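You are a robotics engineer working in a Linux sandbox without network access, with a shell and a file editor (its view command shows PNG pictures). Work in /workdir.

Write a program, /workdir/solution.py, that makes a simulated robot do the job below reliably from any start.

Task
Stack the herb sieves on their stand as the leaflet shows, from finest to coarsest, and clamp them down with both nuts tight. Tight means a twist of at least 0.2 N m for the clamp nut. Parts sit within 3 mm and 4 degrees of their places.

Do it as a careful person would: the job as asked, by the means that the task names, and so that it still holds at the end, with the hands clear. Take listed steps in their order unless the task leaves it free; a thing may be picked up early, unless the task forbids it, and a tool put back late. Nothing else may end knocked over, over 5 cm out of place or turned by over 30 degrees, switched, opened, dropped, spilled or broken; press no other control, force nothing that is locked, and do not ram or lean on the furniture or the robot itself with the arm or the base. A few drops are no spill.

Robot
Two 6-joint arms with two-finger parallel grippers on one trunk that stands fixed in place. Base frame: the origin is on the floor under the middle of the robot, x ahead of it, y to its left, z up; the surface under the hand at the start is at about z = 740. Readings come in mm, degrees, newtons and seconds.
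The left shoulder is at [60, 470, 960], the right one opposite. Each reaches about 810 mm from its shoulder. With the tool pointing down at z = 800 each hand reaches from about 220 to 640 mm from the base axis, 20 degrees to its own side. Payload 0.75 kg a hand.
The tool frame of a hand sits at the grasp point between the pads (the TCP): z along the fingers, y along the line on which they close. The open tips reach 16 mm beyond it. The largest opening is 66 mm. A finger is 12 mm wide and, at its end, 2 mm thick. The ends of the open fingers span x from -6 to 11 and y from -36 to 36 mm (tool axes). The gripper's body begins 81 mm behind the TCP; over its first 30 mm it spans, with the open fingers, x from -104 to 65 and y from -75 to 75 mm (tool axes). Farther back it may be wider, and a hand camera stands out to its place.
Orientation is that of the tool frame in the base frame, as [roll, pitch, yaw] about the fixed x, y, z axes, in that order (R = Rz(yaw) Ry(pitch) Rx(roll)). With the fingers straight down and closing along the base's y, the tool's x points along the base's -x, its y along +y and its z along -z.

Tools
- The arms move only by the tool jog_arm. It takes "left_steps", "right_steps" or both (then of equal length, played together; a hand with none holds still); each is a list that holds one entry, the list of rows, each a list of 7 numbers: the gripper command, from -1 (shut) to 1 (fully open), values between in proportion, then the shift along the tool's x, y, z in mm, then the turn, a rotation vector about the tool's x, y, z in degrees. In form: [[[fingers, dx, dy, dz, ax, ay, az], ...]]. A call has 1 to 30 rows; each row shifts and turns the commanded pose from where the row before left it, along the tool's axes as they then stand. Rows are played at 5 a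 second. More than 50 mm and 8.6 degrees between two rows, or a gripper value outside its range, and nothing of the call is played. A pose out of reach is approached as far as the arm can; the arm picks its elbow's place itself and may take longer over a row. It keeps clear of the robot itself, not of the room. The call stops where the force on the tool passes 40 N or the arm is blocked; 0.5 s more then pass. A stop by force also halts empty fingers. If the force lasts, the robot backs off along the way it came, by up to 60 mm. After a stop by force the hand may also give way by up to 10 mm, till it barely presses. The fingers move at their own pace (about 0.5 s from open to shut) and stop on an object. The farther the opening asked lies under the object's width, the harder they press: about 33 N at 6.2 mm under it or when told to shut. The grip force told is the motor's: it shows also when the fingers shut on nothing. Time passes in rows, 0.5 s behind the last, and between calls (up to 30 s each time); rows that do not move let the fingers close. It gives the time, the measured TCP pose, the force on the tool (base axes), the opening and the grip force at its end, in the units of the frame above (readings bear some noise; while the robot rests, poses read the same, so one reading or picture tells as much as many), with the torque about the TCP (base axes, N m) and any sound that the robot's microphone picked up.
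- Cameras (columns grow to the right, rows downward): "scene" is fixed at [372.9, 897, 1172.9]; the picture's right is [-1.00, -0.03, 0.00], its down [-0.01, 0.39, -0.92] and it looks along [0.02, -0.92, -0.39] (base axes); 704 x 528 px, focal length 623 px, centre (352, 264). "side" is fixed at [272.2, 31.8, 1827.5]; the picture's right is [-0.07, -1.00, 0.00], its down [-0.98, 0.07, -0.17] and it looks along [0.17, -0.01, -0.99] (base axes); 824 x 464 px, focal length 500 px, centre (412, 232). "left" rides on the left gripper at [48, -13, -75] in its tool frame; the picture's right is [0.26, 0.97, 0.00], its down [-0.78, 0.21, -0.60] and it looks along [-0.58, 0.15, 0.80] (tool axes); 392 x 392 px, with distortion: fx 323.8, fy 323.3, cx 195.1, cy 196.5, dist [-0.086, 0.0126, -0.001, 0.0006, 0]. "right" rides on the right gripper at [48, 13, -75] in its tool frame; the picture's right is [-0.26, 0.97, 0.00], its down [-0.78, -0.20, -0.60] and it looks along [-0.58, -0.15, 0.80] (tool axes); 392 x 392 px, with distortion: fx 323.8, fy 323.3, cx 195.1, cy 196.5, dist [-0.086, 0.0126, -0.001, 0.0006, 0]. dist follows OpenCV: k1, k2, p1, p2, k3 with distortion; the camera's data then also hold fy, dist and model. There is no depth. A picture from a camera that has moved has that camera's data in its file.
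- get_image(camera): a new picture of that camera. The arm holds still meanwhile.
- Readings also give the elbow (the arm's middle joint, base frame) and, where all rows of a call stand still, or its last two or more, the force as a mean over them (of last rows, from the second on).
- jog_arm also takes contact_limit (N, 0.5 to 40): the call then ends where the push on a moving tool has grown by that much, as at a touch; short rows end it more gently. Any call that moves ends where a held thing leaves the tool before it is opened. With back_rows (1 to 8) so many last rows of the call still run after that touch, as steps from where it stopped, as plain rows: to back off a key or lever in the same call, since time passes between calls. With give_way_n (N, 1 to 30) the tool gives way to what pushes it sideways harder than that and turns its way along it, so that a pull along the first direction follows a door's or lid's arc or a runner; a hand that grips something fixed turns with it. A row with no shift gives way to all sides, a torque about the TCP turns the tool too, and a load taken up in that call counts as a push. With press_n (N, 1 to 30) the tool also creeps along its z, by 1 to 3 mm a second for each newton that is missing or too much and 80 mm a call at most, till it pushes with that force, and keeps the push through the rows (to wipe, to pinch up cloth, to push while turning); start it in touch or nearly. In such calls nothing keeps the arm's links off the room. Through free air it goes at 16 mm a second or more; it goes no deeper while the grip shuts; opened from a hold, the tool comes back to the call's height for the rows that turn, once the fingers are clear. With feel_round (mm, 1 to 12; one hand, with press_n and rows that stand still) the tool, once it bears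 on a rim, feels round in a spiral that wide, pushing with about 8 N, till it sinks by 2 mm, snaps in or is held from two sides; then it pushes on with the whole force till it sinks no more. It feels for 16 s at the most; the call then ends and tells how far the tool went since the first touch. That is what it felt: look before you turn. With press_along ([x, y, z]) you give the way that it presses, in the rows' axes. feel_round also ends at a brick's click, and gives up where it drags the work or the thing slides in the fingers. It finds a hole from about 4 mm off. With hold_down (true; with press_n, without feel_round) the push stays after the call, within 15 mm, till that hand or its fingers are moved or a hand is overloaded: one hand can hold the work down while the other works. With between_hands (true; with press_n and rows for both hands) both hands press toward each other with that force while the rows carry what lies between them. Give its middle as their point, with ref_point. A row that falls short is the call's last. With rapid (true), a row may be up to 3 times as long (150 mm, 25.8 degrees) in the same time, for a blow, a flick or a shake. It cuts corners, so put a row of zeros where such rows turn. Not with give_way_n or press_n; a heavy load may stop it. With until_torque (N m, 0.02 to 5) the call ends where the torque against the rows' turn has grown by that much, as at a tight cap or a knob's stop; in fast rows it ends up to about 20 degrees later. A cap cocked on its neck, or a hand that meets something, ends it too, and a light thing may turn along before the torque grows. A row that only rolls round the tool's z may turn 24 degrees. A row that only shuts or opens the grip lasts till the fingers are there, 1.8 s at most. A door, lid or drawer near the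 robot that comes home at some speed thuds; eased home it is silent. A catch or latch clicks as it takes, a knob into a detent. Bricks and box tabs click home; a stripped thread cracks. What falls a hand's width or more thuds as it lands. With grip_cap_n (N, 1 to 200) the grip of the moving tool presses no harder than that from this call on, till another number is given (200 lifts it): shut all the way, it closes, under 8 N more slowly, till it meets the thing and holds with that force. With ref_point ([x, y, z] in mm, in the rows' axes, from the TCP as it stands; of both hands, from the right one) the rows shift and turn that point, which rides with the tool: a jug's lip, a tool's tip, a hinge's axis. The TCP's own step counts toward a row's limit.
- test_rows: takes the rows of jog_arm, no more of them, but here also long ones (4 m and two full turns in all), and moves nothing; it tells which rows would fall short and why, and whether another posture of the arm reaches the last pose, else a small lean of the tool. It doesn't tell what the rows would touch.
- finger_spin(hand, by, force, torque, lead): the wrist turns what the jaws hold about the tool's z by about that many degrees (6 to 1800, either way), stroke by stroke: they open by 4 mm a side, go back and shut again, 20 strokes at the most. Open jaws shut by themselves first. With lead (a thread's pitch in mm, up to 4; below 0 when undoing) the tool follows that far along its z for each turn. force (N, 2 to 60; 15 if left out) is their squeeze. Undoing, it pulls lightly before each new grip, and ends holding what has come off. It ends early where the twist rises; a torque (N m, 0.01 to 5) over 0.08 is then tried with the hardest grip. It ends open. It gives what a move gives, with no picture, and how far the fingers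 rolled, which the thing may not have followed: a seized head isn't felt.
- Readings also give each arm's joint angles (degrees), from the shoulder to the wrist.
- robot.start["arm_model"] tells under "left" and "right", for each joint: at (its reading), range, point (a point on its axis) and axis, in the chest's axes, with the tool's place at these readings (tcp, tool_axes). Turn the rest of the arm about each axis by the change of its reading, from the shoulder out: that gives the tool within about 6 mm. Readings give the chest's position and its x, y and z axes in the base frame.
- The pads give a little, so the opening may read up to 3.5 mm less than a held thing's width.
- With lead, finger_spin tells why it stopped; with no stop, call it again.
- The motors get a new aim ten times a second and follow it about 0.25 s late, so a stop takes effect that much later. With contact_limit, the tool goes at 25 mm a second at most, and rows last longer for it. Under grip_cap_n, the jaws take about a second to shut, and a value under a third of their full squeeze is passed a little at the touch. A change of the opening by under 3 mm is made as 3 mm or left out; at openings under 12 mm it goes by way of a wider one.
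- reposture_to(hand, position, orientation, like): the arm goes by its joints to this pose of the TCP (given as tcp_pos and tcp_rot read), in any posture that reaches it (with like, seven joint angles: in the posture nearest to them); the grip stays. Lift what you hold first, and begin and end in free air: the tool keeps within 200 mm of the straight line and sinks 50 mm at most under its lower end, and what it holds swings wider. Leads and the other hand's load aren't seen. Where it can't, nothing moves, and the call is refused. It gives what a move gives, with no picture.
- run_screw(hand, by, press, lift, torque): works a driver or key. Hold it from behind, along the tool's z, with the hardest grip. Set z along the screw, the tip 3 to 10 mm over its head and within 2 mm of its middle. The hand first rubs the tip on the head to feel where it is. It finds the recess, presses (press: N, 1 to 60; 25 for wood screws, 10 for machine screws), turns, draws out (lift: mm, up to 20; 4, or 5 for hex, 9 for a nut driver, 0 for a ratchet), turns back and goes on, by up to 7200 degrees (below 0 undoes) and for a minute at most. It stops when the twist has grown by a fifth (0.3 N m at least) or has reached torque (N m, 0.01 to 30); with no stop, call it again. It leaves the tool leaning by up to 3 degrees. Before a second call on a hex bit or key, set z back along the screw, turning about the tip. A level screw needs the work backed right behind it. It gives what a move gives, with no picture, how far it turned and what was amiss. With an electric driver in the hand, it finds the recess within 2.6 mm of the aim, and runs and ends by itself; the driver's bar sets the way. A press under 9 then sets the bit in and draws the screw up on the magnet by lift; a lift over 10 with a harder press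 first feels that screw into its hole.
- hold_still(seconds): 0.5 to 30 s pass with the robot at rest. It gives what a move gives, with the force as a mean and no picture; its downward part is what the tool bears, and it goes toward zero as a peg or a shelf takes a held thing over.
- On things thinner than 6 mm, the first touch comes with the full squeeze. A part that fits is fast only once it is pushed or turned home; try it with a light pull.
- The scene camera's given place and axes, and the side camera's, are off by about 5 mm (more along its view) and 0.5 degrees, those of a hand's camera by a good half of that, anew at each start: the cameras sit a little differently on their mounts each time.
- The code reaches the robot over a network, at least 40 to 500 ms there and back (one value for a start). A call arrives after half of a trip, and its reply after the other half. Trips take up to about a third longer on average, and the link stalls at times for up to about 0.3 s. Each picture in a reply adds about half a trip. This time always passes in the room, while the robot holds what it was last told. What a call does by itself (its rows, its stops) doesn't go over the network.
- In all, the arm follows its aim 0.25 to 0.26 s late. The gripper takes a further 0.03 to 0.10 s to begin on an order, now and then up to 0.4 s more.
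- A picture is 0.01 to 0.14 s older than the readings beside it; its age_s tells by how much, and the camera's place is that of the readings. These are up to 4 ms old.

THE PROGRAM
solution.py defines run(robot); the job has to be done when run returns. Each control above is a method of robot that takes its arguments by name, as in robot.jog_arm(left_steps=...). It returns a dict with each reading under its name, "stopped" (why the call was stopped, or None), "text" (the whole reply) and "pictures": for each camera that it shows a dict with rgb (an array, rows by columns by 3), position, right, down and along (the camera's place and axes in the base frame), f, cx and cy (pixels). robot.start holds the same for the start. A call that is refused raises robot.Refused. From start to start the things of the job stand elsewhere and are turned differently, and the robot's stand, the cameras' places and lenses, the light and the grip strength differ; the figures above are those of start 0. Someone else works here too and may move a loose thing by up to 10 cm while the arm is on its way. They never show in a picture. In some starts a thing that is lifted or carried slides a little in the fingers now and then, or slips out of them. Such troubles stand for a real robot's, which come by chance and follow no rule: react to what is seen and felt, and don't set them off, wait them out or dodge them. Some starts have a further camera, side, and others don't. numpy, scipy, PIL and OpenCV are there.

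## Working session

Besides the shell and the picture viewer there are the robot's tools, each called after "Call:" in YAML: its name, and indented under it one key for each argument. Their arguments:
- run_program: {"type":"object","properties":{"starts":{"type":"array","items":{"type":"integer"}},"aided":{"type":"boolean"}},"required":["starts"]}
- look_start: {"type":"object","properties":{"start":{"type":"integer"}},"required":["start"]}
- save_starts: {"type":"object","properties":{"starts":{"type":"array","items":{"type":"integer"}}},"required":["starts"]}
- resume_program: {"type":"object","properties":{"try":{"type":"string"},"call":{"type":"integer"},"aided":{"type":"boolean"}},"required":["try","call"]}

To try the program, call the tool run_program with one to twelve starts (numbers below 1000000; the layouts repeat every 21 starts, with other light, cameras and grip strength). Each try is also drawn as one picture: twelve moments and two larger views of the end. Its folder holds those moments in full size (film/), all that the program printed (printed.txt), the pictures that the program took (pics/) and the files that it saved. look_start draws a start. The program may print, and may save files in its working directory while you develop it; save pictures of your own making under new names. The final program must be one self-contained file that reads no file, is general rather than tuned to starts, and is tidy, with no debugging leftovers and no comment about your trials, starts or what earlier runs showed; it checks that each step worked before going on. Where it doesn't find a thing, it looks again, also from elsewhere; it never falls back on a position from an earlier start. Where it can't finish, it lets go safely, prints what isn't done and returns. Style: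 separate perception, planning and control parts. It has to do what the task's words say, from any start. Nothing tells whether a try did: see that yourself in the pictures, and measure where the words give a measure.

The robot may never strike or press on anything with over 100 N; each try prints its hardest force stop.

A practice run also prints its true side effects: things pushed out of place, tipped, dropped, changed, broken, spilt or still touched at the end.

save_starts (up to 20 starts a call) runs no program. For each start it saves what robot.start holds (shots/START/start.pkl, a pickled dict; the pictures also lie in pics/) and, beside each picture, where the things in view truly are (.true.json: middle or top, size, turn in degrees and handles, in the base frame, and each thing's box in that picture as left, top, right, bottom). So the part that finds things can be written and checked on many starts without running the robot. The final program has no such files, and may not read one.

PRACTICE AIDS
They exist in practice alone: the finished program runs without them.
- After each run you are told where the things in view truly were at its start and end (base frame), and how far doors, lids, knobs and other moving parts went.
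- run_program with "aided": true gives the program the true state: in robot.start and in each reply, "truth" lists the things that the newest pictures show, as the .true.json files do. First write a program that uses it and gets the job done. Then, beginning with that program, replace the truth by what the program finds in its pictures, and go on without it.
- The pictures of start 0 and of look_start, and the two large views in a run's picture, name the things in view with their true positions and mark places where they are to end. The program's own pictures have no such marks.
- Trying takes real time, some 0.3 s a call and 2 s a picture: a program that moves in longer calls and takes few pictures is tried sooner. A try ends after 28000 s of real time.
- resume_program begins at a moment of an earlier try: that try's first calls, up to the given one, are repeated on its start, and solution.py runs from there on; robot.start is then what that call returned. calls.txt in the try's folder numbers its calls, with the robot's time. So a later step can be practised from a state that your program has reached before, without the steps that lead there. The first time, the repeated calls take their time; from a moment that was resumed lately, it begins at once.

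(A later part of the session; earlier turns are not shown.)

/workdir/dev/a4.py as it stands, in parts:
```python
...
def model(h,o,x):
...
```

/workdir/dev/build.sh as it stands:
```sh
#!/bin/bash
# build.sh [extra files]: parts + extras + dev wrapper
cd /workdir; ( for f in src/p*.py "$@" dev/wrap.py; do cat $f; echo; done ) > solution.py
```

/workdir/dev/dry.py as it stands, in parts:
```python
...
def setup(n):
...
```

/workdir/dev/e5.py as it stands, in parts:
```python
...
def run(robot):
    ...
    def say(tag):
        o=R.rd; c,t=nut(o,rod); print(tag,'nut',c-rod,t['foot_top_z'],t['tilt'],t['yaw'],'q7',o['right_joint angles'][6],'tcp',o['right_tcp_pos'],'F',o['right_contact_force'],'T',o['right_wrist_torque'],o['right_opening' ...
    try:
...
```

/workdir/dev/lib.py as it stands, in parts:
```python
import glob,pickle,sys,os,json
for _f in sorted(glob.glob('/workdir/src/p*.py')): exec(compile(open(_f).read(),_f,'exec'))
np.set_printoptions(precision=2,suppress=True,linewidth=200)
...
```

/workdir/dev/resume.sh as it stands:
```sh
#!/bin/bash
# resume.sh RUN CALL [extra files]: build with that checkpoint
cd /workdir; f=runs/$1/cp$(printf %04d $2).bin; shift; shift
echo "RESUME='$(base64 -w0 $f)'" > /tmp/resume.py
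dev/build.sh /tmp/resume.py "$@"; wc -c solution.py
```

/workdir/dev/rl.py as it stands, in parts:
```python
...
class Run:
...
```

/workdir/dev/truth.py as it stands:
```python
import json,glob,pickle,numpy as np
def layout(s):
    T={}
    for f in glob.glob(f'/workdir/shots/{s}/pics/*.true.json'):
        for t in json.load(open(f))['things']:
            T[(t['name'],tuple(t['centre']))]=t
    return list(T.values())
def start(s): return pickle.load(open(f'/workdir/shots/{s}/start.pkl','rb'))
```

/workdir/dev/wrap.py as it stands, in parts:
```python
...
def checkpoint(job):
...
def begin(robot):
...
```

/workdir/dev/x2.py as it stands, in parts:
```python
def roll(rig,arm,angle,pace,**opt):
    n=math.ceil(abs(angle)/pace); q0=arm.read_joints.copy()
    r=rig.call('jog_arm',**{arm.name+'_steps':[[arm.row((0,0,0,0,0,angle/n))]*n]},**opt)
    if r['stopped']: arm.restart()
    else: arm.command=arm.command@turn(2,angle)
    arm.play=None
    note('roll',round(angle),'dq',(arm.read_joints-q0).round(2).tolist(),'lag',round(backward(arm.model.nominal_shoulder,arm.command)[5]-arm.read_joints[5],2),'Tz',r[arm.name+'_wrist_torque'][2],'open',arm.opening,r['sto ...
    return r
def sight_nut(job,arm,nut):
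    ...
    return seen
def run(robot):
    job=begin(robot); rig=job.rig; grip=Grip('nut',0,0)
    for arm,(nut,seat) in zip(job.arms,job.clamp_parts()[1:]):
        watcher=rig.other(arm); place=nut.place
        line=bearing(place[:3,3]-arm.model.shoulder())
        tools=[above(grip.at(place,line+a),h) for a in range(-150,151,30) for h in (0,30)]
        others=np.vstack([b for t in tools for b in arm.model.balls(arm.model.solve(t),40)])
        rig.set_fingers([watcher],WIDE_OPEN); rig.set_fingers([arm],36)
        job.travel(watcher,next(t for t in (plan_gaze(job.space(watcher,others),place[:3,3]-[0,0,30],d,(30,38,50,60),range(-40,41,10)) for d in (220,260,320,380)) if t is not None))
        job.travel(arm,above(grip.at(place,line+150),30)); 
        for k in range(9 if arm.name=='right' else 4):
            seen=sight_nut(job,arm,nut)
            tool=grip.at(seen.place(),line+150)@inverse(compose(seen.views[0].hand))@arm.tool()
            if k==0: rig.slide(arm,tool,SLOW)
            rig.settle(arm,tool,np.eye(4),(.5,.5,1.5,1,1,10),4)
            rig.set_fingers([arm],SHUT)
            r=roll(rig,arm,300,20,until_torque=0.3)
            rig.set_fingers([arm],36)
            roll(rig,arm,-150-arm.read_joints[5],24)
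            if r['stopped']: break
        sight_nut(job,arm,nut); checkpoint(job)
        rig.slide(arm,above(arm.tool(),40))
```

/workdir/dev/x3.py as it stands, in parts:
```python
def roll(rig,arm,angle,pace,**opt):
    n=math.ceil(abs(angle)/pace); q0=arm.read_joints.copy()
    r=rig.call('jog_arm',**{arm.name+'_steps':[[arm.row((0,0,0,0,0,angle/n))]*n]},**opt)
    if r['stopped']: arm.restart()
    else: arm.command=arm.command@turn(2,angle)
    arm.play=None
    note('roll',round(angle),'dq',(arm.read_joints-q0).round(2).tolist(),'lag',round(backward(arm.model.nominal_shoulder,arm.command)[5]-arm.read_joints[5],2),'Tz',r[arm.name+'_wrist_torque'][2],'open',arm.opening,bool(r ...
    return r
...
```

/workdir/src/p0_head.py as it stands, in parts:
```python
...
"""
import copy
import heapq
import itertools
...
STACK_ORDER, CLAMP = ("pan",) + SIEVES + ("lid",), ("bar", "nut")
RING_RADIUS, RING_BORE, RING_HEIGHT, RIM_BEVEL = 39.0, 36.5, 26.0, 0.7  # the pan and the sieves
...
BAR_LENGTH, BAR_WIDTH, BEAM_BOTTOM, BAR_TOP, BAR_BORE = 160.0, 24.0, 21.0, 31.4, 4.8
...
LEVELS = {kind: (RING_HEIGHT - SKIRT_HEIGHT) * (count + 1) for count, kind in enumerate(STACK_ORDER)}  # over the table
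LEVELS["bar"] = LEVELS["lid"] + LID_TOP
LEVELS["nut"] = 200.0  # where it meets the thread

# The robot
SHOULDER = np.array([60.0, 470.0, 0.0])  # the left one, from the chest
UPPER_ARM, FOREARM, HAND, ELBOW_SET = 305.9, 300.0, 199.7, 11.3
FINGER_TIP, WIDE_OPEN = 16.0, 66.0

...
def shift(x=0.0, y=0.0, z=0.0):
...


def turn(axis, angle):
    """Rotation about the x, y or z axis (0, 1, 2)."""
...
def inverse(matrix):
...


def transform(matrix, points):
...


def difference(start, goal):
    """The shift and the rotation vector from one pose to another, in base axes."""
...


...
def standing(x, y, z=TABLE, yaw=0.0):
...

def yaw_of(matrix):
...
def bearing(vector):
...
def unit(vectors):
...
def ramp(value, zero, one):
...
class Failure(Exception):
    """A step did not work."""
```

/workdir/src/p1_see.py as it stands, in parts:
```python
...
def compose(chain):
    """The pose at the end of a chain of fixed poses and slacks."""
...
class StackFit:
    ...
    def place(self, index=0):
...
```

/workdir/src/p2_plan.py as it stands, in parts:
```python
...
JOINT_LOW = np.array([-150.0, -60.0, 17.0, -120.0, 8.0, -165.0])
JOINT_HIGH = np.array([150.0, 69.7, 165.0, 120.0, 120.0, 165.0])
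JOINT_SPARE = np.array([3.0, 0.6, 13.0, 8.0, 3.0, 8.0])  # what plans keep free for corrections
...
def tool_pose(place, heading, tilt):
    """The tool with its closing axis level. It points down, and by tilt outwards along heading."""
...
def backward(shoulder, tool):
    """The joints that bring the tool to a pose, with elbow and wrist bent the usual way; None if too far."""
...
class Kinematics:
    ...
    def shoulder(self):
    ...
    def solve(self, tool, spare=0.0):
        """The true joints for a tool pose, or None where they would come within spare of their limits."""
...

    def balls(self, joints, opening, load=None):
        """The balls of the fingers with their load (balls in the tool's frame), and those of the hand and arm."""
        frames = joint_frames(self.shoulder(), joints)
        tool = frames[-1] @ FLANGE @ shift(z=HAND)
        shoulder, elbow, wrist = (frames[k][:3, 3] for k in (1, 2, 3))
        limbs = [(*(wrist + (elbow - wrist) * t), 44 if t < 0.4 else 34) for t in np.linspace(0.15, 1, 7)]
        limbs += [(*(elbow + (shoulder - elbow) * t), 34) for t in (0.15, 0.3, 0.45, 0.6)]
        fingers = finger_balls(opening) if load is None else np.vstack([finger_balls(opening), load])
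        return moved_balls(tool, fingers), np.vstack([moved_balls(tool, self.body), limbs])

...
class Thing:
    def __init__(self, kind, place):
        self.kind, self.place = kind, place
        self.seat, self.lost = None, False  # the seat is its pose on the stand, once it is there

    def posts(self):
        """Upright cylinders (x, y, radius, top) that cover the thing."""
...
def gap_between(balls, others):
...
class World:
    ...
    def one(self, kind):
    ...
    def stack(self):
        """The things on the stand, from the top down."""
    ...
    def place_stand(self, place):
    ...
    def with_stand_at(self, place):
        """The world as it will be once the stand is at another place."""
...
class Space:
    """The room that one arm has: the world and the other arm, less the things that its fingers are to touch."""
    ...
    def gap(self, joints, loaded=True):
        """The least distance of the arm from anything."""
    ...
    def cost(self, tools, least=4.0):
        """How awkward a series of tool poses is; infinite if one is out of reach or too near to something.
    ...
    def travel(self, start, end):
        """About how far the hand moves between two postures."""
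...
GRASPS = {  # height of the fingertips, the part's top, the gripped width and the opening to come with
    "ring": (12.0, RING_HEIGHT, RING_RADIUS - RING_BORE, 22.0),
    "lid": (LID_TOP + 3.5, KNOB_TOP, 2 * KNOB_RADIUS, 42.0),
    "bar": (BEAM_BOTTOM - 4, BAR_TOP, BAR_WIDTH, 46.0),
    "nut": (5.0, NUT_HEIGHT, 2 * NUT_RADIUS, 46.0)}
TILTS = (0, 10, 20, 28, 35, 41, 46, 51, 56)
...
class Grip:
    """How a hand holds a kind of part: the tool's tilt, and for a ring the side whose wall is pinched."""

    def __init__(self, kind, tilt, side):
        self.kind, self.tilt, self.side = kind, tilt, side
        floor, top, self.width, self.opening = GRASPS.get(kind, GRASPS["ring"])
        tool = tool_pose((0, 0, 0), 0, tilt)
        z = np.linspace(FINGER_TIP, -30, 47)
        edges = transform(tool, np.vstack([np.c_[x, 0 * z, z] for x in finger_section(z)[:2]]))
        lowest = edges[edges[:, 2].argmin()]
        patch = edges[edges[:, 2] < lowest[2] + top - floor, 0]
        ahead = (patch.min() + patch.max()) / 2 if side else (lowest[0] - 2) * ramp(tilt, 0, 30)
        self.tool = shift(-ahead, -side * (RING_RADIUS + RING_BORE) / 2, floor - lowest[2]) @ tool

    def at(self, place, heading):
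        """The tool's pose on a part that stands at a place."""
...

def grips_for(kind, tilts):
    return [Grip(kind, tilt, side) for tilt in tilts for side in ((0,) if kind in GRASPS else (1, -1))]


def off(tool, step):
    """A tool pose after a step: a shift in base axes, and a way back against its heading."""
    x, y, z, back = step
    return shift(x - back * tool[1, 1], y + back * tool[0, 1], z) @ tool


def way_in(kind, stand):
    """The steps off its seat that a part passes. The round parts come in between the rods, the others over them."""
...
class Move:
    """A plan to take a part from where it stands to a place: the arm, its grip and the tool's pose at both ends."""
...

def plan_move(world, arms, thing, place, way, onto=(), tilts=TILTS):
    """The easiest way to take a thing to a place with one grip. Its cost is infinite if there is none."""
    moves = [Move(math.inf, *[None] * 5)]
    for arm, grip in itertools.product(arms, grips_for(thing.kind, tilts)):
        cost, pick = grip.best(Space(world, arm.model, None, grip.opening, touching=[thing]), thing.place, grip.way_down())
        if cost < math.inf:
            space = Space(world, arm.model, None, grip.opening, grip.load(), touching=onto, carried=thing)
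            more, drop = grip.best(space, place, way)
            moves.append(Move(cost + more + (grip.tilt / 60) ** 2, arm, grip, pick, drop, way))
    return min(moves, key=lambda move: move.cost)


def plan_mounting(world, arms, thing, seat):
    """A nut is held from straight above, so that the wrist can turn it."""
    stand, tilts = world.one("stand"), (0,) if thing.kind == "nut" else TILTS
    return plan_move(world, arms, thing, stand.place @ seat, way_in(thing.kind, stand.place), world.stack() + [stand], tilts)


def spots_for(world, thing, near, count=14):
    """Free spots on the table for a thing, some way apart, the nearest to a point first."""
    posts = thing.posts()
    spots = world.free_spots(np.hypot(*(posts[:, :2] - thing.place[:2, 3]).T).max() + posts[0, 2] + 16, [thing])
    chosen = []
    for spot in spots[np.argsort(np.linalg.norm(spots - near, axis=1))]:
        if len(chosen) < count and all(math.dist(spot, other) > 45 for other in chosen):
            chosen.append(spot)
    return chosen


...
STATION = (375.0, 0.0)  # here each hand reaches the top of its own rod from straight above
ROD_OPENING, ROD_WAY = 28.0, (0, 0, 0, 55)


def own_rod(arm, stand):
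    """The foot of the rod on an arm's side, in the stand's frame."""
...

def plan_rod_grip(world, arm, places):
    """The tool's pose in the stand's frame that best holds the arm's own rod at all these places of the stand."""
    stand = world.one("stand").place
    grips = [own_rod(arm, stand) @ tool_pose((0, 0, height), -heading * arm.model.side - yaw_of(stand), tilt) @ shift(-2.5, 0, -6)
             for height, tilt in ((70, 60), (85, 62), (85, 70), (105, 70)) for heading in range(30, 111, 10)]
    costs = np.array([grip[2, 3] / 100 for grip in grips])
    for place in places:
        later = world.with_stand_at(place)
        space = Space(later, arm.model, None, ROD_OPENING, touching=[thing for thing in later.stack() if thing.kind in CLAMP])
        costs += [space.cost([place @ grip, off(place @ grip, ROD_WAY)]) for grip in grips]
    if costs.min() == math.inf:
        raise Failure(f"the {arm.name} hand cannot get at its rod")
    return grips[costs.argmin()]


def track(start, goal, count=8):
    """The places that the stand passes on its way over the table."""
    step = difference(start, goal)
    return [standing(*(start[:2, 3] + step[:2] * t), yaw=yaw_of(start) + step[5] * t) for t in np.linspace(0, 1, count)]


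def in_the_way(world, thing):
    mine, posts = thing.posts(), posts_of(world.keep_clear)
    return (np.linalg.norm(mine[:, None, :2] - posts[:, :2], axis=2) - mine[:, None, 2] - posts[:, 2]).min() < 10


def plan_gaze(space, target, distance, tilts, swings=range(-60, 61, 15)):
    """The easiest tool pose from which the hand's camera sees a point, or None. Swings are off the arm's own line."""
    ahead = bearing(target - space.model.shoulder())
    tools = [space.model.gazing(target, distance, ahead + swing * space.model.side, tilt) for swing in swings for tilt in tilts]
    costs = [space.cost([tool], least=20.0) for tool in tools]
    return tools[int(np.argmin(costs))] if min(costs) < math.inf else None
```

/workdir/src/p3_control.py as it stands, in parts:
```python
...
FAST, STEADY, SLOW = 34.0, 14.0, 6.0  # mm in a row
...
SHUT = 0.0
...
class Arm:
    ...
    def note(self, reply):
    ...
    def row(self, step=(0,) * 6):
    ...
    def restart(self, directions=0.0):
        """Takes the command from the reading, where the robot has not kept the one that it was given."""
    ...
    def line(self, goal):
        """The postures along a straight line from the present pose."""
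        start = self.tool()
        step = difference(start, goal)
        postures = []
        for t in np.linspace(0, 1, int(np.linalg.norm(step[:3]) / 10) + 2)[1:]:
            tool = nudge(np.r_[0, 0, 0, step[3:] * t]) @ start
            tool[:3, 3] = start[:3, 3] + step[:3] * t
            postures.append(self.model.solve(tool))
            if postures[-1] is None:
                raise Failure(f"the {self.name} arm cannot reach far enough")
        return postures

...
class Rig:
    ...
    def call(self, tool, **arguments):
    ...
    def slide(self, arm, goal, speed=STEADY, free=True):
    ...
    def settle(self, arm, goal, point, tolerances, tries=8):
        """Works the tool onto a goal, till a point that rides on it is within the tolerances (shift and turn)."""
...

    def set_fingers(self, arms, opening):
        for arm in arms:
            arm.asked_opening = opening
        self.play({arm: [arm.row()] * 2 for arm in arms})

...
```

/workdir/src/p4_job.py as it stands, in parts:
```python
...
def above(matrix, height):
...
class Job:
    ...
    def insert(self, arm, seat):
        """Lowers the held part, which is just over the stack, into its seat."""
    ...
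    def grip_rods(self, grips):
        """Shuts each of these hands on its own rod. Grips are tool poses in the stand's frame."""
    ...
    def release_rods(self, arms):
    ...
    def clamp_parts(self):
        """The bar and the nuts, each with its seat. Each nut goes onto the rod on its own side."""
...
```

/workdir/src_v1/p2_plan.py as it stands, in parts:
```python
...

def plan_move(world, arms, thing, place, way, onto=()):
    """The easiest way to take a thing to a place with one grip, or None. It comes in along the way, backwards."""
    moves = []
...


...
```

```bash
cd /workdir/dev && python3 - <<'E'
from rl import *
R=Run('021_start9'); L=R.log; a,b=R.job.arms
for i in (14,30,34,36,38,40,42,44,46,48,50,52,53):
    o=L[i][2]; a.note(o); b.note(o)
    print(i,o['left_joint angles'],o['right_tcp_pos'],round(gap_between(a.balls(),b.balls())),o['stopped'],o['text'].split('chest axes')[1][70:][:200].replace('\n','|'))
E
cd ../runs/021_start9; ls film pics | head -30 | tr '\n' ' '; grep -n "^8[23][0-9] " calls.txt | sed -n '12,20p'
```

```text
14 [51.8, 34.6, 0.0, 58.2, -0.2, 86.8, 134.1] [255.7, 34.9, 936.7] 93 None 
30 [51.8, 34.6, 0.0, 58.2, -0.3, 87.3, 14.5] [255.8, 35.3, 939.0] 101 None 
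34 [51.7, 34.6, 0.0, 58.2, -0.4, 87.4, -15.6] [255.6, 35.2, 939.4] 92 None 
36 [51.5, 34.6, 0.0, 58.3, -0.4, 87.6, -30.9] [255.6, 35.2, 939.6] 93 None 
38 [51.1, 34.5, 0.0, 58.3, -0.7, 87.5, -45.4] [255.5, 35.2, 939.9] 100 None 
40 [50.7, 34.6, 0.0, 58.3, -0.9, 87.6, -62.6] [255.5, 35.2, 940.1] 101 None 
42 [49.8, 34.6, 0.0, 57.9, -1.1, 87.7, -76.9] [255.7, 35.4, 940.6] 85 stopped in row 6 (left hand): the held thing left the tool; the commanded pose is now the measured one  (left hand): the held thing left the tool; the commanded pose is now the measured one
44 [49.8, 34.6, 0.0, 57.8, -1.1, 87.7, -91.6] [255.7, 35.3, 940.5] 68 None 
46 [49.8, 34.6, 0.0, 57.9, -1.1, 87.6, -106.6] [255.7, 35.2, 940.4] 60 None 
48 [49.7, 34.6, 0.0, 57.8, -1.1, 87.8, -121.8] [255.7, 35.2, 940.3] 61 None 
50 [49.6, 34.6, 0.0, 57.8, -1.1, 87.7, -136.7] [255.7, 35.1, 940.2] 68 None 
52 [48.6, 34.3, 0.0, 58.2, -1.4, 87.3, -137.0] [256.0, 35.0, 940.2] 76 None 
53 [52.9, 34.1, 0.0, 57.8, 0.2, 87.8, 149.2] [256.0, 34.9, 940.1] 80 None 
film: 00_1075s.png 01_1075s.png 02_1132s.png 03_1132s.png 04_1193s.png 05_1193s.png 06_1257s.png 07_1257s.png 08_1324s.png 09_1324s.png 10_1346s.png 11_1346s.png  pics: 1000_right.json 1000_right.png 1003_right.json 1003_right.png 1005_right.json 1005_right.png 1007_right.json 1007_right.png 1009_right.json 1009_right.png 1011_right.json 1011_right.png 1013_right.json 1013_right.png 1015_right.json 831:831 1191.4 s jog_arm
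832:832 1191.5 s get_image
833:833 1193.5 s jog_arm
834:834 1193.5 s get_image
835:835 1195.6 s jog_arm
836:836 1195.6 s get_image
837:837 1197.7 s jog_arm
838:838 1197.7 s get_image
839:839 1199.8 s jog_arm
```

```bash
cd /workdir && python3 - <<'E'
s=open('dev/x2.py').read()
s=s[:s.index('def run(')].replace("r['stopped'] and r['text'][:400]","bool(r['stopped'])")
s+='''
def on_nut(job,arm,nut,q6,x,floor):
    seen=sight_nut(job,arm,nut); line=bearing(nut.place[:3,3]-arm.model.shoulder())
    tool=tool_pose(transform(seen.place(),(0,0,floor+FINGER_TIP)),line-q6,0)@shift(x=-x)@inverse(compose(seen.views[0].hand))@arm.tool()
    if np.linalg.norm(difference(arm.tool(),tool))>4: job.rig.slide(arm,tool,SLOW)
    job.rig.settle(arm,tool,np.eye(4),(.5,.5,.8,1,1,10),6)
    note('set',difference(arm.tool(),tool))
def run(robot):
    job=begin(robot); rig=job.rig; grip=Grip('nut',0,0)
    for arm,(nut,seat) in zip(job.arms,job.clamp_parts()[1:]):
        other=rig.other(arm); line=bearing(nut.place[:3,3]-arm.model.shoulder())
        job.grip_rods({other:plan_rod_grip(job.world,other,[job.world.one('stand').place])})
        rig.set_fingers([arm],38)
        job.travel(arm,above(grip.at(nut.place,line+150),30))
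        for k in range(9):
            on_nut(job,arm,nut,-150,0,3)
            if nut.seat[2,3]<194.6: break
            rig.set_fingers([arm],SHUT)
            r=roll(rig,arm,300,20,until_torque=0.22)
            rig.set_fingers([arm],38)
            roll(rig,arm,-150-arm.read_joints[5],24)
            if r['stopped']: break
        checkpoint(job)
        if arm.name=='left':
            rig.slide(arm,above(arm.tool(),40)); job.release_rods([other])
'''
open('dev/x4.py','w').write(s)
E
dev/resume.sh 017_start9 104 dev/x4.py
```

```text
146976 solution.py
```

Call:
resume_program:
  try: "017_start9"
  call: 577
  aided: true

```text
start 9: the program ran to its end; ended at 1125 s after 178 calls; force stops 0; side effects: sieve stand is still touched; picture: runs/022_start9/film.png
truly, at the start (base frame, mm): catch pan middle [497.0, -246.0, 753.0], turned 99.0 degrees; green sieve middle [324.0, 129.0, 753.0], turned 83.0 degrees; red sieve middle [510.0, 229.0, 753.0], turned -99.0 degrees; blue sieve middle [561.0, -364.0, 753.0], turned 90.0 degrees; yellow sieve middle [683.0, 259.0, 753.0], turned 113.0 degrees; purple sieve middle [693.0, 114.0, 753.0], turned 106.0 degrees; orange sieve middle [567.0, -129.0, 753.0], turned 170.0 degrees; sieve lid middle [609.0, -239.0, 753.0], turned 169.0 degrees; clamp bar middle [368.0, -126.0, 755.0], turned -169.0 degrees; clamp nut middle [418.0, 265.0, 749.0], turned -132.0 degrees; clamp nut middle [332.0, -66.0, 749.0], turned 78.0 degrees; sieve stand middle [520.0, 30.0, 847.0], turned -90.0 degrees
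truly, at the end (base frame, mm): catch pan middle [377.0, 2.0, 772.0], turned 34.0 degrees; green sieve middle [376.0, 1.0, 791.0], turned -11.0 degrees; red sieve middle [376.0, 1.0, 810.0], turned -159.0 degrees; blue sieve middle [376.0, 1.0, 829.0], turned -178.0 degrees; yellow sieve middle [377.0, 1.0, 848.0], turned 105.0 degrees; purple sieve middle [378.0, 1.0, 867.0], turned 114.0 degrees; orange sieve middle [378.0, 1.0, 886.0], turned 92.0 degrees; sieve lid middle [378.0, 2.0, 905.0], turned -147.0 degrees; clamp bar middle [378.0, 1.0, 917.0], turned -94.0 degrees; clamp nut middle [382.0, 66.0, 942.0], turned -96.0 degrees; clamp nut middle [372.0, -62.0, 942.0], turned -157.0 degrees; sieve stand middle [377.0, 2.0, 847.0], turned -94.0 degrees; leaflet middle [781.0, -211.0, 873.0], turned -90.0 degrees
calls 178 pics 36 cpu 21
```

```bash
cd /workdir/runs/022_start9 && cut -c1-150 report.txt | grep -v "roll -\|# set"; tail -1 calls.txt
```

```text
5  stand stand 50/145 all 339/666 | err [ 2.1 -1.5 -0.1] at [376.0, 2.0, 847.0] tilt 0
8 # rods [7.8]
13  turn nut 125/139 all 348/434 rel [  4.1  63.5 202.1] lean 0.1 | err [ 0.  -0.3  2.1] tilt 0
13 # true [940.0, 958.0] 132.0 [376.0, 2.0, 847.0] -94.0 off axis [-0.   1.1 38.3]
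17 # roll 300 dq [0.14, -0.12, -0.04, -0.26, -0.01, 299.75] lag 0.42 Tz -0.02 open 24.4 False
21  turn nut 134/139 all 365/447 rel [  4.   63.3 201.9] lean 0.1 | err [-0.  -0.5  1.9] tilt 0
21 # true [940.0, 958.0] -167.0 [376.0, 2.0, 847.0] -94.0 off axis [-0.5  0.6 11.9]
28 # roll 300 dq [-0.0, -0.01, 0.11, 0.17, -0.1, 299.78] lag 0.29 Tz 0.06 open 25.5 False
32  turn nut 129/138 all 360/447 rel [  4.   63.3 201.2] lean 0.2 | err [-0.  -0.5  2.2] tilt 0
32 # true [939.0, 957.0] -105.0 [376.0, 2.0, 847.0] -94.0 off axis [1.  0.5 9.9]
37 # roll 300 dq [0.23, 0.11, -0.07, -0.12, -0.01, 299.93] lag 0.39 Tz 0.04 open 25.2 False
41  turn nut 131/139 all 354/444 rel [  4.2  63.4 200.1] lean 0.1 | err [-0.8 -0.4  2.1] tilt 0
41 # true [938.0, 956.0] -47.0 [376.0, 2.0, 847.0] -94.0 off axis [-0.5 -0.4 11. ]
49 # roll 300 dq [0.06, 0.05, 0.02, -0.09, -0.08, 299.36] lag 0.55 Tz 0.06 open 24.4 False
53  turn nut 130/139 all 364/446 rel [  4.2  63.4 198.9] lean 0.1 | err [-0.8 -0.5  1.9] tilt 0
53 # true [937.0, 955.0] 14.0 [376.0, 2.0, 847.0] -94.0 off axis [ 0.8  0.3 11.7]
61 # roll 300 dq [0.06, 0.13, -0.07, -0.05, 0.11, 299.56] lag 0.59 Tz 0.0 open 25.5 False
65  turn nut 122/139 all 347/445 rel [  4.4  63.3 198.8] lean 0.1 | err [-0.7 -0.5  2.8] tilt 0
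65 # true [936.0, 954.0] 75.0 [376.0, 2.0, 847.0] -94.0 off axis [-0.2 -0.8 10.5]
69 # roll 300 dq [0.04, 0.01, 0.16, 0.04, -0.17, 299.53] lag 0.53 Tz 0.07 open 25.5 False
73  turn nut 127/139 all 357/450 rel [  4.2  63.4 196.4] lean 0.1 | err [-0.8 -0.5  1.4] tilt 0
73 # true [935.0, 953.0] 136.0 [376.0, 2.0, 847.0] -94.0 off axis [0.2 0.3 9.7]
75 # roll 300 dq [0.1, -0.04, 0.22, -0.08, -0.2, 299.2] lag 0.67 Tz 0.04 open 24.4 False
79  turn nut 116/139 all 345/447 rel [  4.2  63.5 195.4] lean 0.2 | err [-0.8 -0.4  1.4] tilt 0
79 # true [934.0, 952.0] -163.0 [376.0, 2.0, 847.0] -94.0 off axis [-0.3  0.1 10.6]
84 # roll 300 dq [0.21, 0.07, -0.05, 0.0, -0.13, 299.21] lag 0.65 Tz 0.05 open 24.4 False
88  turn nut 114/139 all 338/448 rel [  4.5  63.4 194. ] lean 0.0 | err [ 0.5 -0.4  1. ] tilt 0
88 # true [933.0, 951.0] -96.0 [377.0, 2.0, 847.0] -94.0 off axis [-0.6 -0.4 12.2]
89 # cp
98  stand stand 65/145 all 384/626 | err [ 1.1 -1.9  0.2] at [377.0, 2.0, 847.0] tilt 0
102 # rods [7.8]
108  turn nut 122/137 all 445/599 rel [ -4.3 -64.3 201.3] lean 0.1 | err [ 0.7 -1.1  1.3] tilt 0
108 # true [940.0, 958.0] 123.0 [377.0, 2.0, 847.0] -94.0 off axis [ 1.2 -3.  38.8]
112 # roll 300 dq [-0.05, 0.08, -0.02, 0.27, -0.06, 299.16] lag 0.45 Tz 0.02 open 24.4 False
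116  turn nut 115/137 all 431/606 rel [ -4.5 -64.4 200.6] lean 0.2 | err [ 0.4 -0.3  1.6] tilt 0
116 # true [939.0, 957.0] -171.0 [377.0, 2.0, 847.0] -94.0 off axis [1.7 0.2 9.2]
120 # roll 300 dq [-0.0, 0.01, 0.19, 0.11, -0.19, 299.61] lag 0.55 Tz 0.07 open 25.5 False
124  turn nut 129/138 all 460/613 rel [ -4.3 -64.4 199.8] lean 0.3 | err [ 0.6 -0.2  1.8] tilt 0
124 # true [938.0, 956.0] -109.0 [377.0, 2.0, 847.0] -94.0 off axis [-0.7  0.5  9.9]
132 # roll 300 dq [-0.04, 0.18, -0.13, 0.07, 0.15, 299.68] lag 0.35 Tz 0.06 open 25.5 False
136  turn nut 118/137 all 445/601 rel [ -4.5 -64.4 198.8] lean 0.2 | err [ 0.4 -0.2  1.8] tilt 0
136 # true [937.0, 955.0] -48.0 [377.0, 2.0, 847.0] -94.0 off axis [ 1.2 -0.1  9.6]
144 # roll 300 dq [0.03, 0.01, 0.17, 0.17, -0.21, 299.44] lag 0.38 Tz 0.03 open 24.4 False
148  turn nut 116/137 all 436/616 rel [ -4.4 -64.5 197.6] lean 0.1 | err [ 0.5 -0.3  1.6] tilt 0
148 # true [936.0, 954.0] 12.0 [377.0, 2.0, 847.0] -94.0 off axis [ 1.  -0.1  7.4]
153 # roll 300 dq [0.17, 0.08, -0.04, -0.18, -0.11, 299.9] lag 0.41 Tz 0.05 open 24.4 False
157  turn nut 119/137 all 444/616 rel [ -4.5 -64.5 196.8] lean 0.2 | err [ 0.5 -0.3  1.8] tilt 0
157 # true [935.0, 953.0] 80.0 [377.0, 2.0, 847.0] -94.0 off axis [-1.2 -0.1 11.2]
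161 # roll 300 dq [-0.1, -0.16, 0.42, 0.24, -0.37, 299.31] lag 0.48 Tz 0.0 open 25.5 False
165  turn nut 122/135 all 438/609 rel [ -4.7 -64.4 195.6] lean 0.2 | err [ 0.3 -0.2  1.6] tilt 0
165 # true [934.0, 952.0] 143.0 [377.0, 2.0, 847.0] -94.0 off axis [ 1.5 -0.8  9.9]
168 # roll 300 dq [-0.01, -0.16, 0.4, 0.08, -0.36, 299.3] lag 0.69 Tz 0.09 open 25.5 False
172  turn nut 116/137 all 440/621 rel [ -4.6 -64.4 194.4] lean 0.0 | err [ 0.3 -0.2  1.4] tilt 0
172 # true [933.0, 951.0] -157.0 [377.0, 2.0, 847.0] -94.0 off axis [ 0.5 -0.4  9. ]
178 # cp
755 1124.5 s jog_arm
```

```bash
cd /workdir && python3 - <<'E'
s=open('dev/x4.py').read()
s=s[:s.index('def run(')]
s+='''
def run(robot):
    job=begin(robot); rig=job.rig; arm=job.arms[1]; nut=job.clamp_parts()[2][0]
    for k in range(4):
        on_nut(job,arm,nut,-60,XOFF,2.5)
        rig.set_fingers([arm],SHUT); p0=arm.tool(); out=[]
        for j in range(8):
            o=rig.call('jog_arm',right_steps=[[arm.row((0,0,0,0,0,7.5))]*2+[arm.row()]*2],ref_point=[XOFF,0,0]); arm.command=arm.command@shift(x=XOFF)@turn(2,15)@shift(x=-XOFF)
            t=robot.get_image(camera='right')['truth']; ny=[round(x['yaw']) for x in t if x['name']=='clamp nut' and x['centre'][1]<0]
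            d=transform(arm.tool(),[XOFF,0,0])-transform(p0,[XOFF,0,0])
            out.append((o['right_wrist_torque'][2],*ny,arm.opening,round(float(np.linalg.norm(d[:2])),1)))
            if np.linalg.norm(d[:2])>5 or arm.opening<23.5 or o['stopped']: break
        print(out)
        rig.set_fingers([arm],38); roll(rig,arm,-60-arm.read_joints[5],24)
XOFF=2.5
'''
open('dev/x5.py','w').write(s)
E
dev/resume.sh 022_start9 178 dev/x5.py
```

```text
146953 solution.py
```

Call:
resume_program:
  try: "022_start9"
  call: 755
  aided: true

```text
start 9: the program ran to its end; ended at 1210 s after 91 calls; force stops 0; side effects: sieve stand is still touched; picture: runs/023_start9/film.png
truly, at the start (base frame, mm): catch pan middle [497.0, -246.0, 753.0], turned 99.0 degrees; green sieve middle [324.0, 129.0, 753.0], turned 83.0 degrees; red sieve middle [510.0, 229.0, 753.0], turned -99.0 degrees; blue sieve middle [561.0, -364.0, 753.0], turned 90.0 degrees; yellow sieve middle [683.0, 259.0, 753.0], turned 113.0 degrees; purple sieve middle [693.0, 114.0, 753.0], turned 106.0 degrees; orange sieve middle [567.0, -129.0, 753.0], turned 170.0 degrees; sieve lid middle [609.0, -239.0, 753.0], turned 169.0 degrees; clamp bar middle [368.0, -126.0, 755.0], turned -169.0 degrees; clamp nut middle [418.0, 265.0, 749.0], turned -132.0 degrees; clamp nut middle [332.0, -66.0, 749.0], turned 78.0 degrees; sieve stand middle [520.0, 30.0, 847.0], turned -90.0 degrees
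truly, at the end (base frame, mm): catch pan middle [378.0, 1.0, 772.0], turned 35.0 degrees; green sieve middle [378.0, 1.0, 791.0], turned -10.0 degrees; red sieve middle [378.0, 0.0, 810.0], turned -157.0 degrees; blue sieve middle [378.0, 1.0, 829.0], turned -177.0 degrees; yellow sieve middle [379.0, 0.0, 848.0], turned 106.0 degrees; purple sieve middle [380.0, 1.0, 867.0], turned 115.0 degrees; orange sieve middle [380.0, 1.0, 886.0], turned 93.0 degrees; sieve lid middle [380.0, 1.0, 905.0], turned -146.0 degrees; clamp bar middle [380.0, 0.0, 917.0], turned -93.0 degrees; clamp nut middle [383.0, 65.0, 942.0], turned -95.0 degrees; clamp nut middle [375.0, -63.0, 941.0], turned 29.0 degrees; sieve stand middle [379.0, 1.0, 847.0], turned -93.0 degrees; leaflet middle [781.0, -211.0, 873.0], turned -90.0 degrees
[(0.07, -175, 25.5, 0.2), (0.08, 170, 25.5, 0.1), (0.05, 155, 25.5, 0.0), (0.03, 140, 25.5, 0.4), (0.06, 125, 25.5, 0.4), (0.09, 110, 25.5, 0.4), (0.13, 96, 25.5, 0.5), (0.2, 82, 25.5, 0.4)]
[(0.27, 68, 24.8, 0.4), (0.36, 54, 24.8, 0.8), (0.19, 53, 25.5, 1.7), (0.18, 53, 24.4, 2.4), (0.34, 47, 24.8, 3.8), (0.17, 47, 24.4, 6.7)]
[(0.18, 47, 25.5, 1.3), (0.2, 47, 24.4, 1.4), (0.47, 38, 24.4, 1.4), (0.43, 30, 25.2, 2.5), (0.22, 30, 24.4, 4.8), (0.26, 30, 24.4, 2.8), (0.2, 30, 25.2, 4.3), (0.25, 30, 24.1, 7.4)]
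[(0.39, 29, 24.4, 0.8), (0.33, 29, 25.5, 3.7), (0.35, 29, 24.1, 5.5)]
calls 91 pics 33 cpu 4
```

```bash
cd /workdir/dev && cat t4.py | head -40; cat > g1.py <<'E'
import sys; sys.path.insert(0,'/workdir/dev')
from dry import *
for n in (5,6,18):
    job,_,_=setup(n); w=job.world
    for k in STACK_ORDER: w.one(k).seat=shift(z=LEVELS[k])
    st=w.one('stand').place; w.place_stand(st); w.things=[t for t in w.things if t.kind not in CLAMP]
    station=standing(*STATION,yaw=90*np.sign(st[1,0])); arm=job.arms[0]
    print(n,st[:2,3],yaw_of(st))
    for height,tilt in ((70,60),(85,70),(105,70),(105,80)):
        row=[]
        for heading in range(30,91,15):
            g=own_rod(arm,st)@tool_pose((0,0,height),-heading-yaw_of(st),tilt)@shift(-2.5,0,-6); s=''
            for p in track(st,station,3):
                sp=Space(w.with_stand_at(p),arm.model,None,ROD_OPENING,touching=[])
                for t in (p@g,off(p@g,ROD_WAY)):
                    j=arm.model.solve(t,JOINT_SPARE); raw=backward(arm.model.shoulder(),t)
                    s+= ('R' if raw is None else str(1+int(np.argmax((raw<JOINT_LOW+JOINT_SPARE)|(raw>JOINT_HIGH-JOINT_SPARE))))) if j is None else ('g' if sp.gap(j)<4 else '.')
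            row.append(f'{heading}:{s}')
        print(' ',height,tilt,*row)
E
python3 g1.py
```

```text
"""Planner check on true layouts."""
from lib import *
import truth,time
NAME={'pan':'catch pan','lid':'sieve lid','bar':'clamp bar','nut':'clamp nut','stand':'sieve stand',**{c:c+' sieve' for c in SIEVES}}
def true_world(n):
    w=World()
    for t in truth.layout(n):
        for k,v in NAME.items():
            if v==t['name']: w.things.append(Thing(k,standing(*t['centre'][:2],yaw=t['yaw'])))
    sx,sy=w.one('stand').place[:2,3]
    tall=(GRID[...,0]>sx+180)&(abs(GRID[...,1]-sy+150)<200)|(GRID[...,0]>990)
    for x,y,r,_ in posts_of(w.things): tall&=np.hypot(GRID[...,0]-x,GRID[...,1]-y)>r+15
    w.to_edge=ndimage.distance_transform_edt(~(tall|(GRID[...,0]<205)|(abs(GRID[...,1]-sy)>480)))*CELL
    w.to_tall=(ndimage.distance_transform_edt(~tall)-ndimage.distance_transform_edt(tall))*CELL; w.tall_top=TABLE+TALL
    class R: start=truth.start(n)
    return w,Rig(R)
if __name__=='__main__':
  for n in map(int,sys.argv[1:]):
    w,rig=true_world(n); st=w.one('stand'); out=[]; t=time.time()
    for i,k in enumerate(STACK_ORDER):
        th=w.one(k); place=st.place@shift(z=18.2+18*i); onto=[x for x in w.things if x.fitted or x is st]
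        way=[(0,0,22),(-55,0,25),(-110,0,30)]
        m=plan_move(w,rig.arms,th,place,way,onto)
        if not m:
            try: r=plan_relay(w,rig.arms,th,place,way,onto); th.place=level(r.drop@inverse(r.grip.tool)); out.append(f'relay{th.place[:2,3].round()}'); m=plan_move(w,rig.arms,th,place,way,onto)
            except Failure: pass
        out.append(f'{k[:3]}:{m.arm.name[0]}{m.grip.tilt}/{m.cost:.1f}' if m else k+':NONE'); th.place=place; th.fitted=True
    print(n,st.place[:2,3],' '.join(out),round(time.time()-t))
5 [ 520. -170.] -90.0
  70 60 30:..4444 45:544444 60:544444 75:...444 90:R.....
  85 70 30:.44444 45:444444 60:444444 75:..4444 90:2.....
  105 70 30:.44444 45:444444 60:444444 75:..4444 90:2.....
  105 80 30:444444 45:444444 60:444444 75:444444 90:2...46
6 [ 520. -170.] -90.0
  70 60 30:..4444 45:544444 60:544444 75:...444 90:R.....
  85 70 30:.44444 45:444444 60:444444 75:..4444 90:2.....
  105 70 30:.44444 45:444444 60:444444 75:..4444 90:2.....
  105 80 30:444444 45:444444 60:444444 75:444444 90:2...46
18 [620.  30.] -90.0
  70 60 30:444444 45:444444 60:..4444 75:....44 90:2.....
  85 70 30:444444 45:444444 60:444444 75:..4.44 90:2.....
  105 70 30:444444 45:444444 60:.44444 75:....44 90:2.....
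  105 80 30:444444 45:444444 60:444444 75:..4444 90:2...46
```

```bash
cd /workdir && cat > dev/ed.py <<'E'
def sub(p,a,b):
    p='/workdir/src/'+{0:'p0_head',1:'p1_see',2:'p2_plan',3:'p3_control',4:'p4_job'}[p]+'.py'
    s=open(p).read(); assert s.count(a)==1,(p,a,s.count(a)); open(p,'w').write(s.replace(a,b))
def between(p,a,z,b):
    p='/workdir/src/'+{0:'p0_head',1:'p1_see',2:'p2_plan',3:'p3_control',4:'p4_job'}[p]+'.py'
    s=open(p).read(); assert s.count(a)==1,(p,a,s.count(a)); i=s.index(a); j=s.index(z,i) if z else len(s); open(p,'w').write(s[:i]+b+s[j:])
E
cd dev && python3 - <<'E'
from ed import *
sub(0,'import copy\n','import collections\nimport contextlib\nimport copy\n')
sub(0,'''LEVELS["nut"] = 200.0  # where it meets the thread
''','''LEVELS["nut"] = 200.0  # where it meets the thread
NUT_DOWN, THREAD_PITCH = 192.9, 1.25  # where it meets the bar
''')
sub(0,'FINGER_TIP, WIDE_OPEN = 16.0, 66.0','FINGER_TIP, PAD_MIDDLE, WIDE_OPEN = 16.0, 2.5, 66.0')

# planning
sub(2,'''    def balls(self, joints, opening, load=None):''','''    def nearest(self, tool):
        """The true joints for a tool pose, drawn in a little if it is just out of reach."""
        inward = unit(self.shoulder() - transform(tool, (0, 0, -HAND)))
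        for back in range(16):
            joints = self.solve(shift(*inward * back) @ tool)
            if joints is not None:
                return joints
        raise Failure("an arm cannot reach far enough")

    def balls(self, joints, opening, load=None):''')
sub(2,'''        self.seat, self.lost = None, False  # the seat is its pose on the stand, once it is there
''','''        self.seat, self.lost = None, False  # the seat is its pose on the stand, once it is there
        self.failed = collections.Counter()  # how often each arm and grip has failed to bring it there
''')
sub(2,'''    """How a hand holds a kind of part: the tool's tilt, and for a ring the side whose wall is pinched."""''',
'''    """How a hand holds a kind of part. The side tells which wall of a ring is pinched, or puts a bar's grip off its middle."""''')
sub(2,'''        ahead = (patch.min() + patch.max()) / 2 if side else (lowest[0] - 2) * ramp(tilt, 0, 30)
        self.tool = shift(-ahead, -side * (RING_RADIUS + RING_BORE) / 2, floor - lowest[2]) @ tool
''','''        if kind in GRASPS:
            ahead, aside = (lowest[0] - 2) * ramp(tilt, 0, 30) + side * BAR_LENGTH / 5, 0
        else:
            ahead, aside = (patch.min() + patch.max()) / 2, side * (RING_RADIUS + RING_BORE) / 2
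        self.tool = shift(-ahead, -aside, floor - lowest[2]) @ tool
        self.cost = (tilt / 60) ** 2 + 1.5 * side * (kind == "bar")
''')
between(2,'def grips_for(','def off(','''def grips_for(kind, mounting):
    """A nut is mounted from straight above, so that the wrist can turn it, and the bar by its middle."""
    tilts = (0,) if kind == "nut" and mounting else TILTS
    sides = (1, -1) if kind not in GRASPS else (0, 1) if kind == "bar" and not mounting else (0,)
    return [Grip(kind, tilt, side) for tilt in tilts for side in sides]


''')
sub(2,'onto=(), tilts=TILTS):','onto=()):')
sub(2,'grips_for(thing.kind, tilts)):','grips_for(thing.kind, mounting=bool(onto))):')
sub(2,'''            moves.append(Move(cost + more + (grip.tilt / 60) ** 2, arm, grip, pick, drop, way))
''','''            cost += more + grip.cost + 0.7 * thing.failed[arm.name, grip.tilt, grip.side]
            moves.append(Move(cost, arm, grip, pick, drop, way))
''')
between(2,'''    """A nut is held from straight above''','\n\ndef spots_for','''    stand = world.one("stand")
    return plan_move(world, arms, thing, stand.place @ seat, way_in(thing.kind, stand.place), world.stack() + [stand])
''')
between(2,'def plan_rod_grip(','def in_the_way','''def plan_rod_grip(world, arm, places):
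    """The tool's pose in the stand's frame that best holds the arm's own rod at all these places of the stand, or None."""
    stand = world.one("stand").place
    grips = [own_rod(arm, stand) @ tool_pose((0, 0, height), -heading * arm.model.side - yaw_of(stand), tilt) @ shift(-PAD_MIDDLE, 0, -6)
             for height, tilt in ROD_GRIPS for heading in range(20, 111, 5)]
    costs = np.array([grip[2, 3] / 50 for grip in grips])
    for place in places:
        later = world.with_stand_at(place)
        space = Space(later, arm.model, None, ROD_OPENING, touching=[thing for thing in later.stack() if thing.kind in CLAMP])
        for index in np.flatnonzero(costs < math.inf):
            costs[index] += space.cost([place @ grips[index], off(place @ grips[index], ROD_WAY)])
    return grips[costs.argmin()] if costs.min() < math.inf else None


def track(start, goal, count=8):
    """The places that the stand passes on its way over the table."""
    step = difference(start, goal)
    return [standing(*(start[:2, 3] + step[:2] * t), yaw=yaw_of(start) + step[5] * t) for t in np.linspace(0, 1, count)]


def plan_haul(world, arms, goal):
    """The farthest place on the way to a goal that the stand can be drawn to without a change of grips, and those grips."""
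    start = world.one("stand").place
    for place in track(start, goal, 5)[:0:-1]:
        grips = {arm: plan_rod_grip(world, arm, track(start, place, 3)) for arm in arms}
        if all(grip is not None for grip in grips.values()):
            return place, grips
    raise Failure("the hands cannot get at the rods")


''')
sub(2,'''ROD_OPENING, ROD_WAY = 28.0, (0, 0, 0, 55)
''','''ROD_OPENING, ROD_WAY = 28.0, (0, 0, 0, 55)
ROD_GRIPS = ((70, 55), (70, 60), (85, 50), (85, 55), (85, 62), (85, 70), (105, 50), (105, 70))  # height and tilt
''')

# control
sub(3,'''            postures.append(self.model.solve(tool))
            if postures[-1] is None:
                raise Failure(f"the {self.name} arm cannot reach far enough")
''','''            postures.append(self.model.nearest(tool))
''')
sub(3,'''    def set_fingers(self''','''    def roll(self, arm, angle, pace, centre=0.0, **limit):
        """Turns the wrist clockwise, about a line that lies so far along the pads.

        Gives the twist that it meets at the end (N m), or None if it was stopped on the way.
        """
        count = math.ceil(abs(angle) / pace) or 1
        rows = [arm.row((0, 0, 0, 0, 0, angle / count))] * count + [arm.row()] * 2
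        about = {"ref_point": [centre, 0.0, 0.0]} if centre else {}
        reply = self.call("jog_arm", **{f"{arm.name}_steps": [rows]}, **about, **limit)
        arm.command, arm.play = arm.command @ shift(centre) @ turn(2, angle) @ shift(-centre), None
        if reply["stopped"]:
            arm.restart()
            return None
        return -float(np.dot(reply[f"{arm.name}_wrist_torque"], arm.tool()[:3, 2]))

    def set_fingers(self''')
E
sed -n '/def in_hand/,/def let_go/p' ../src/p4_job.py | head -3
```

```text
    def in_hand(self, arm):
        """The held part's pose in the tool's frame, as the hand's own camera sees it."""
        (thing, grip), view, slack = self.held[arm], self.rig.view(arm), Slack(*SLIDE)
```

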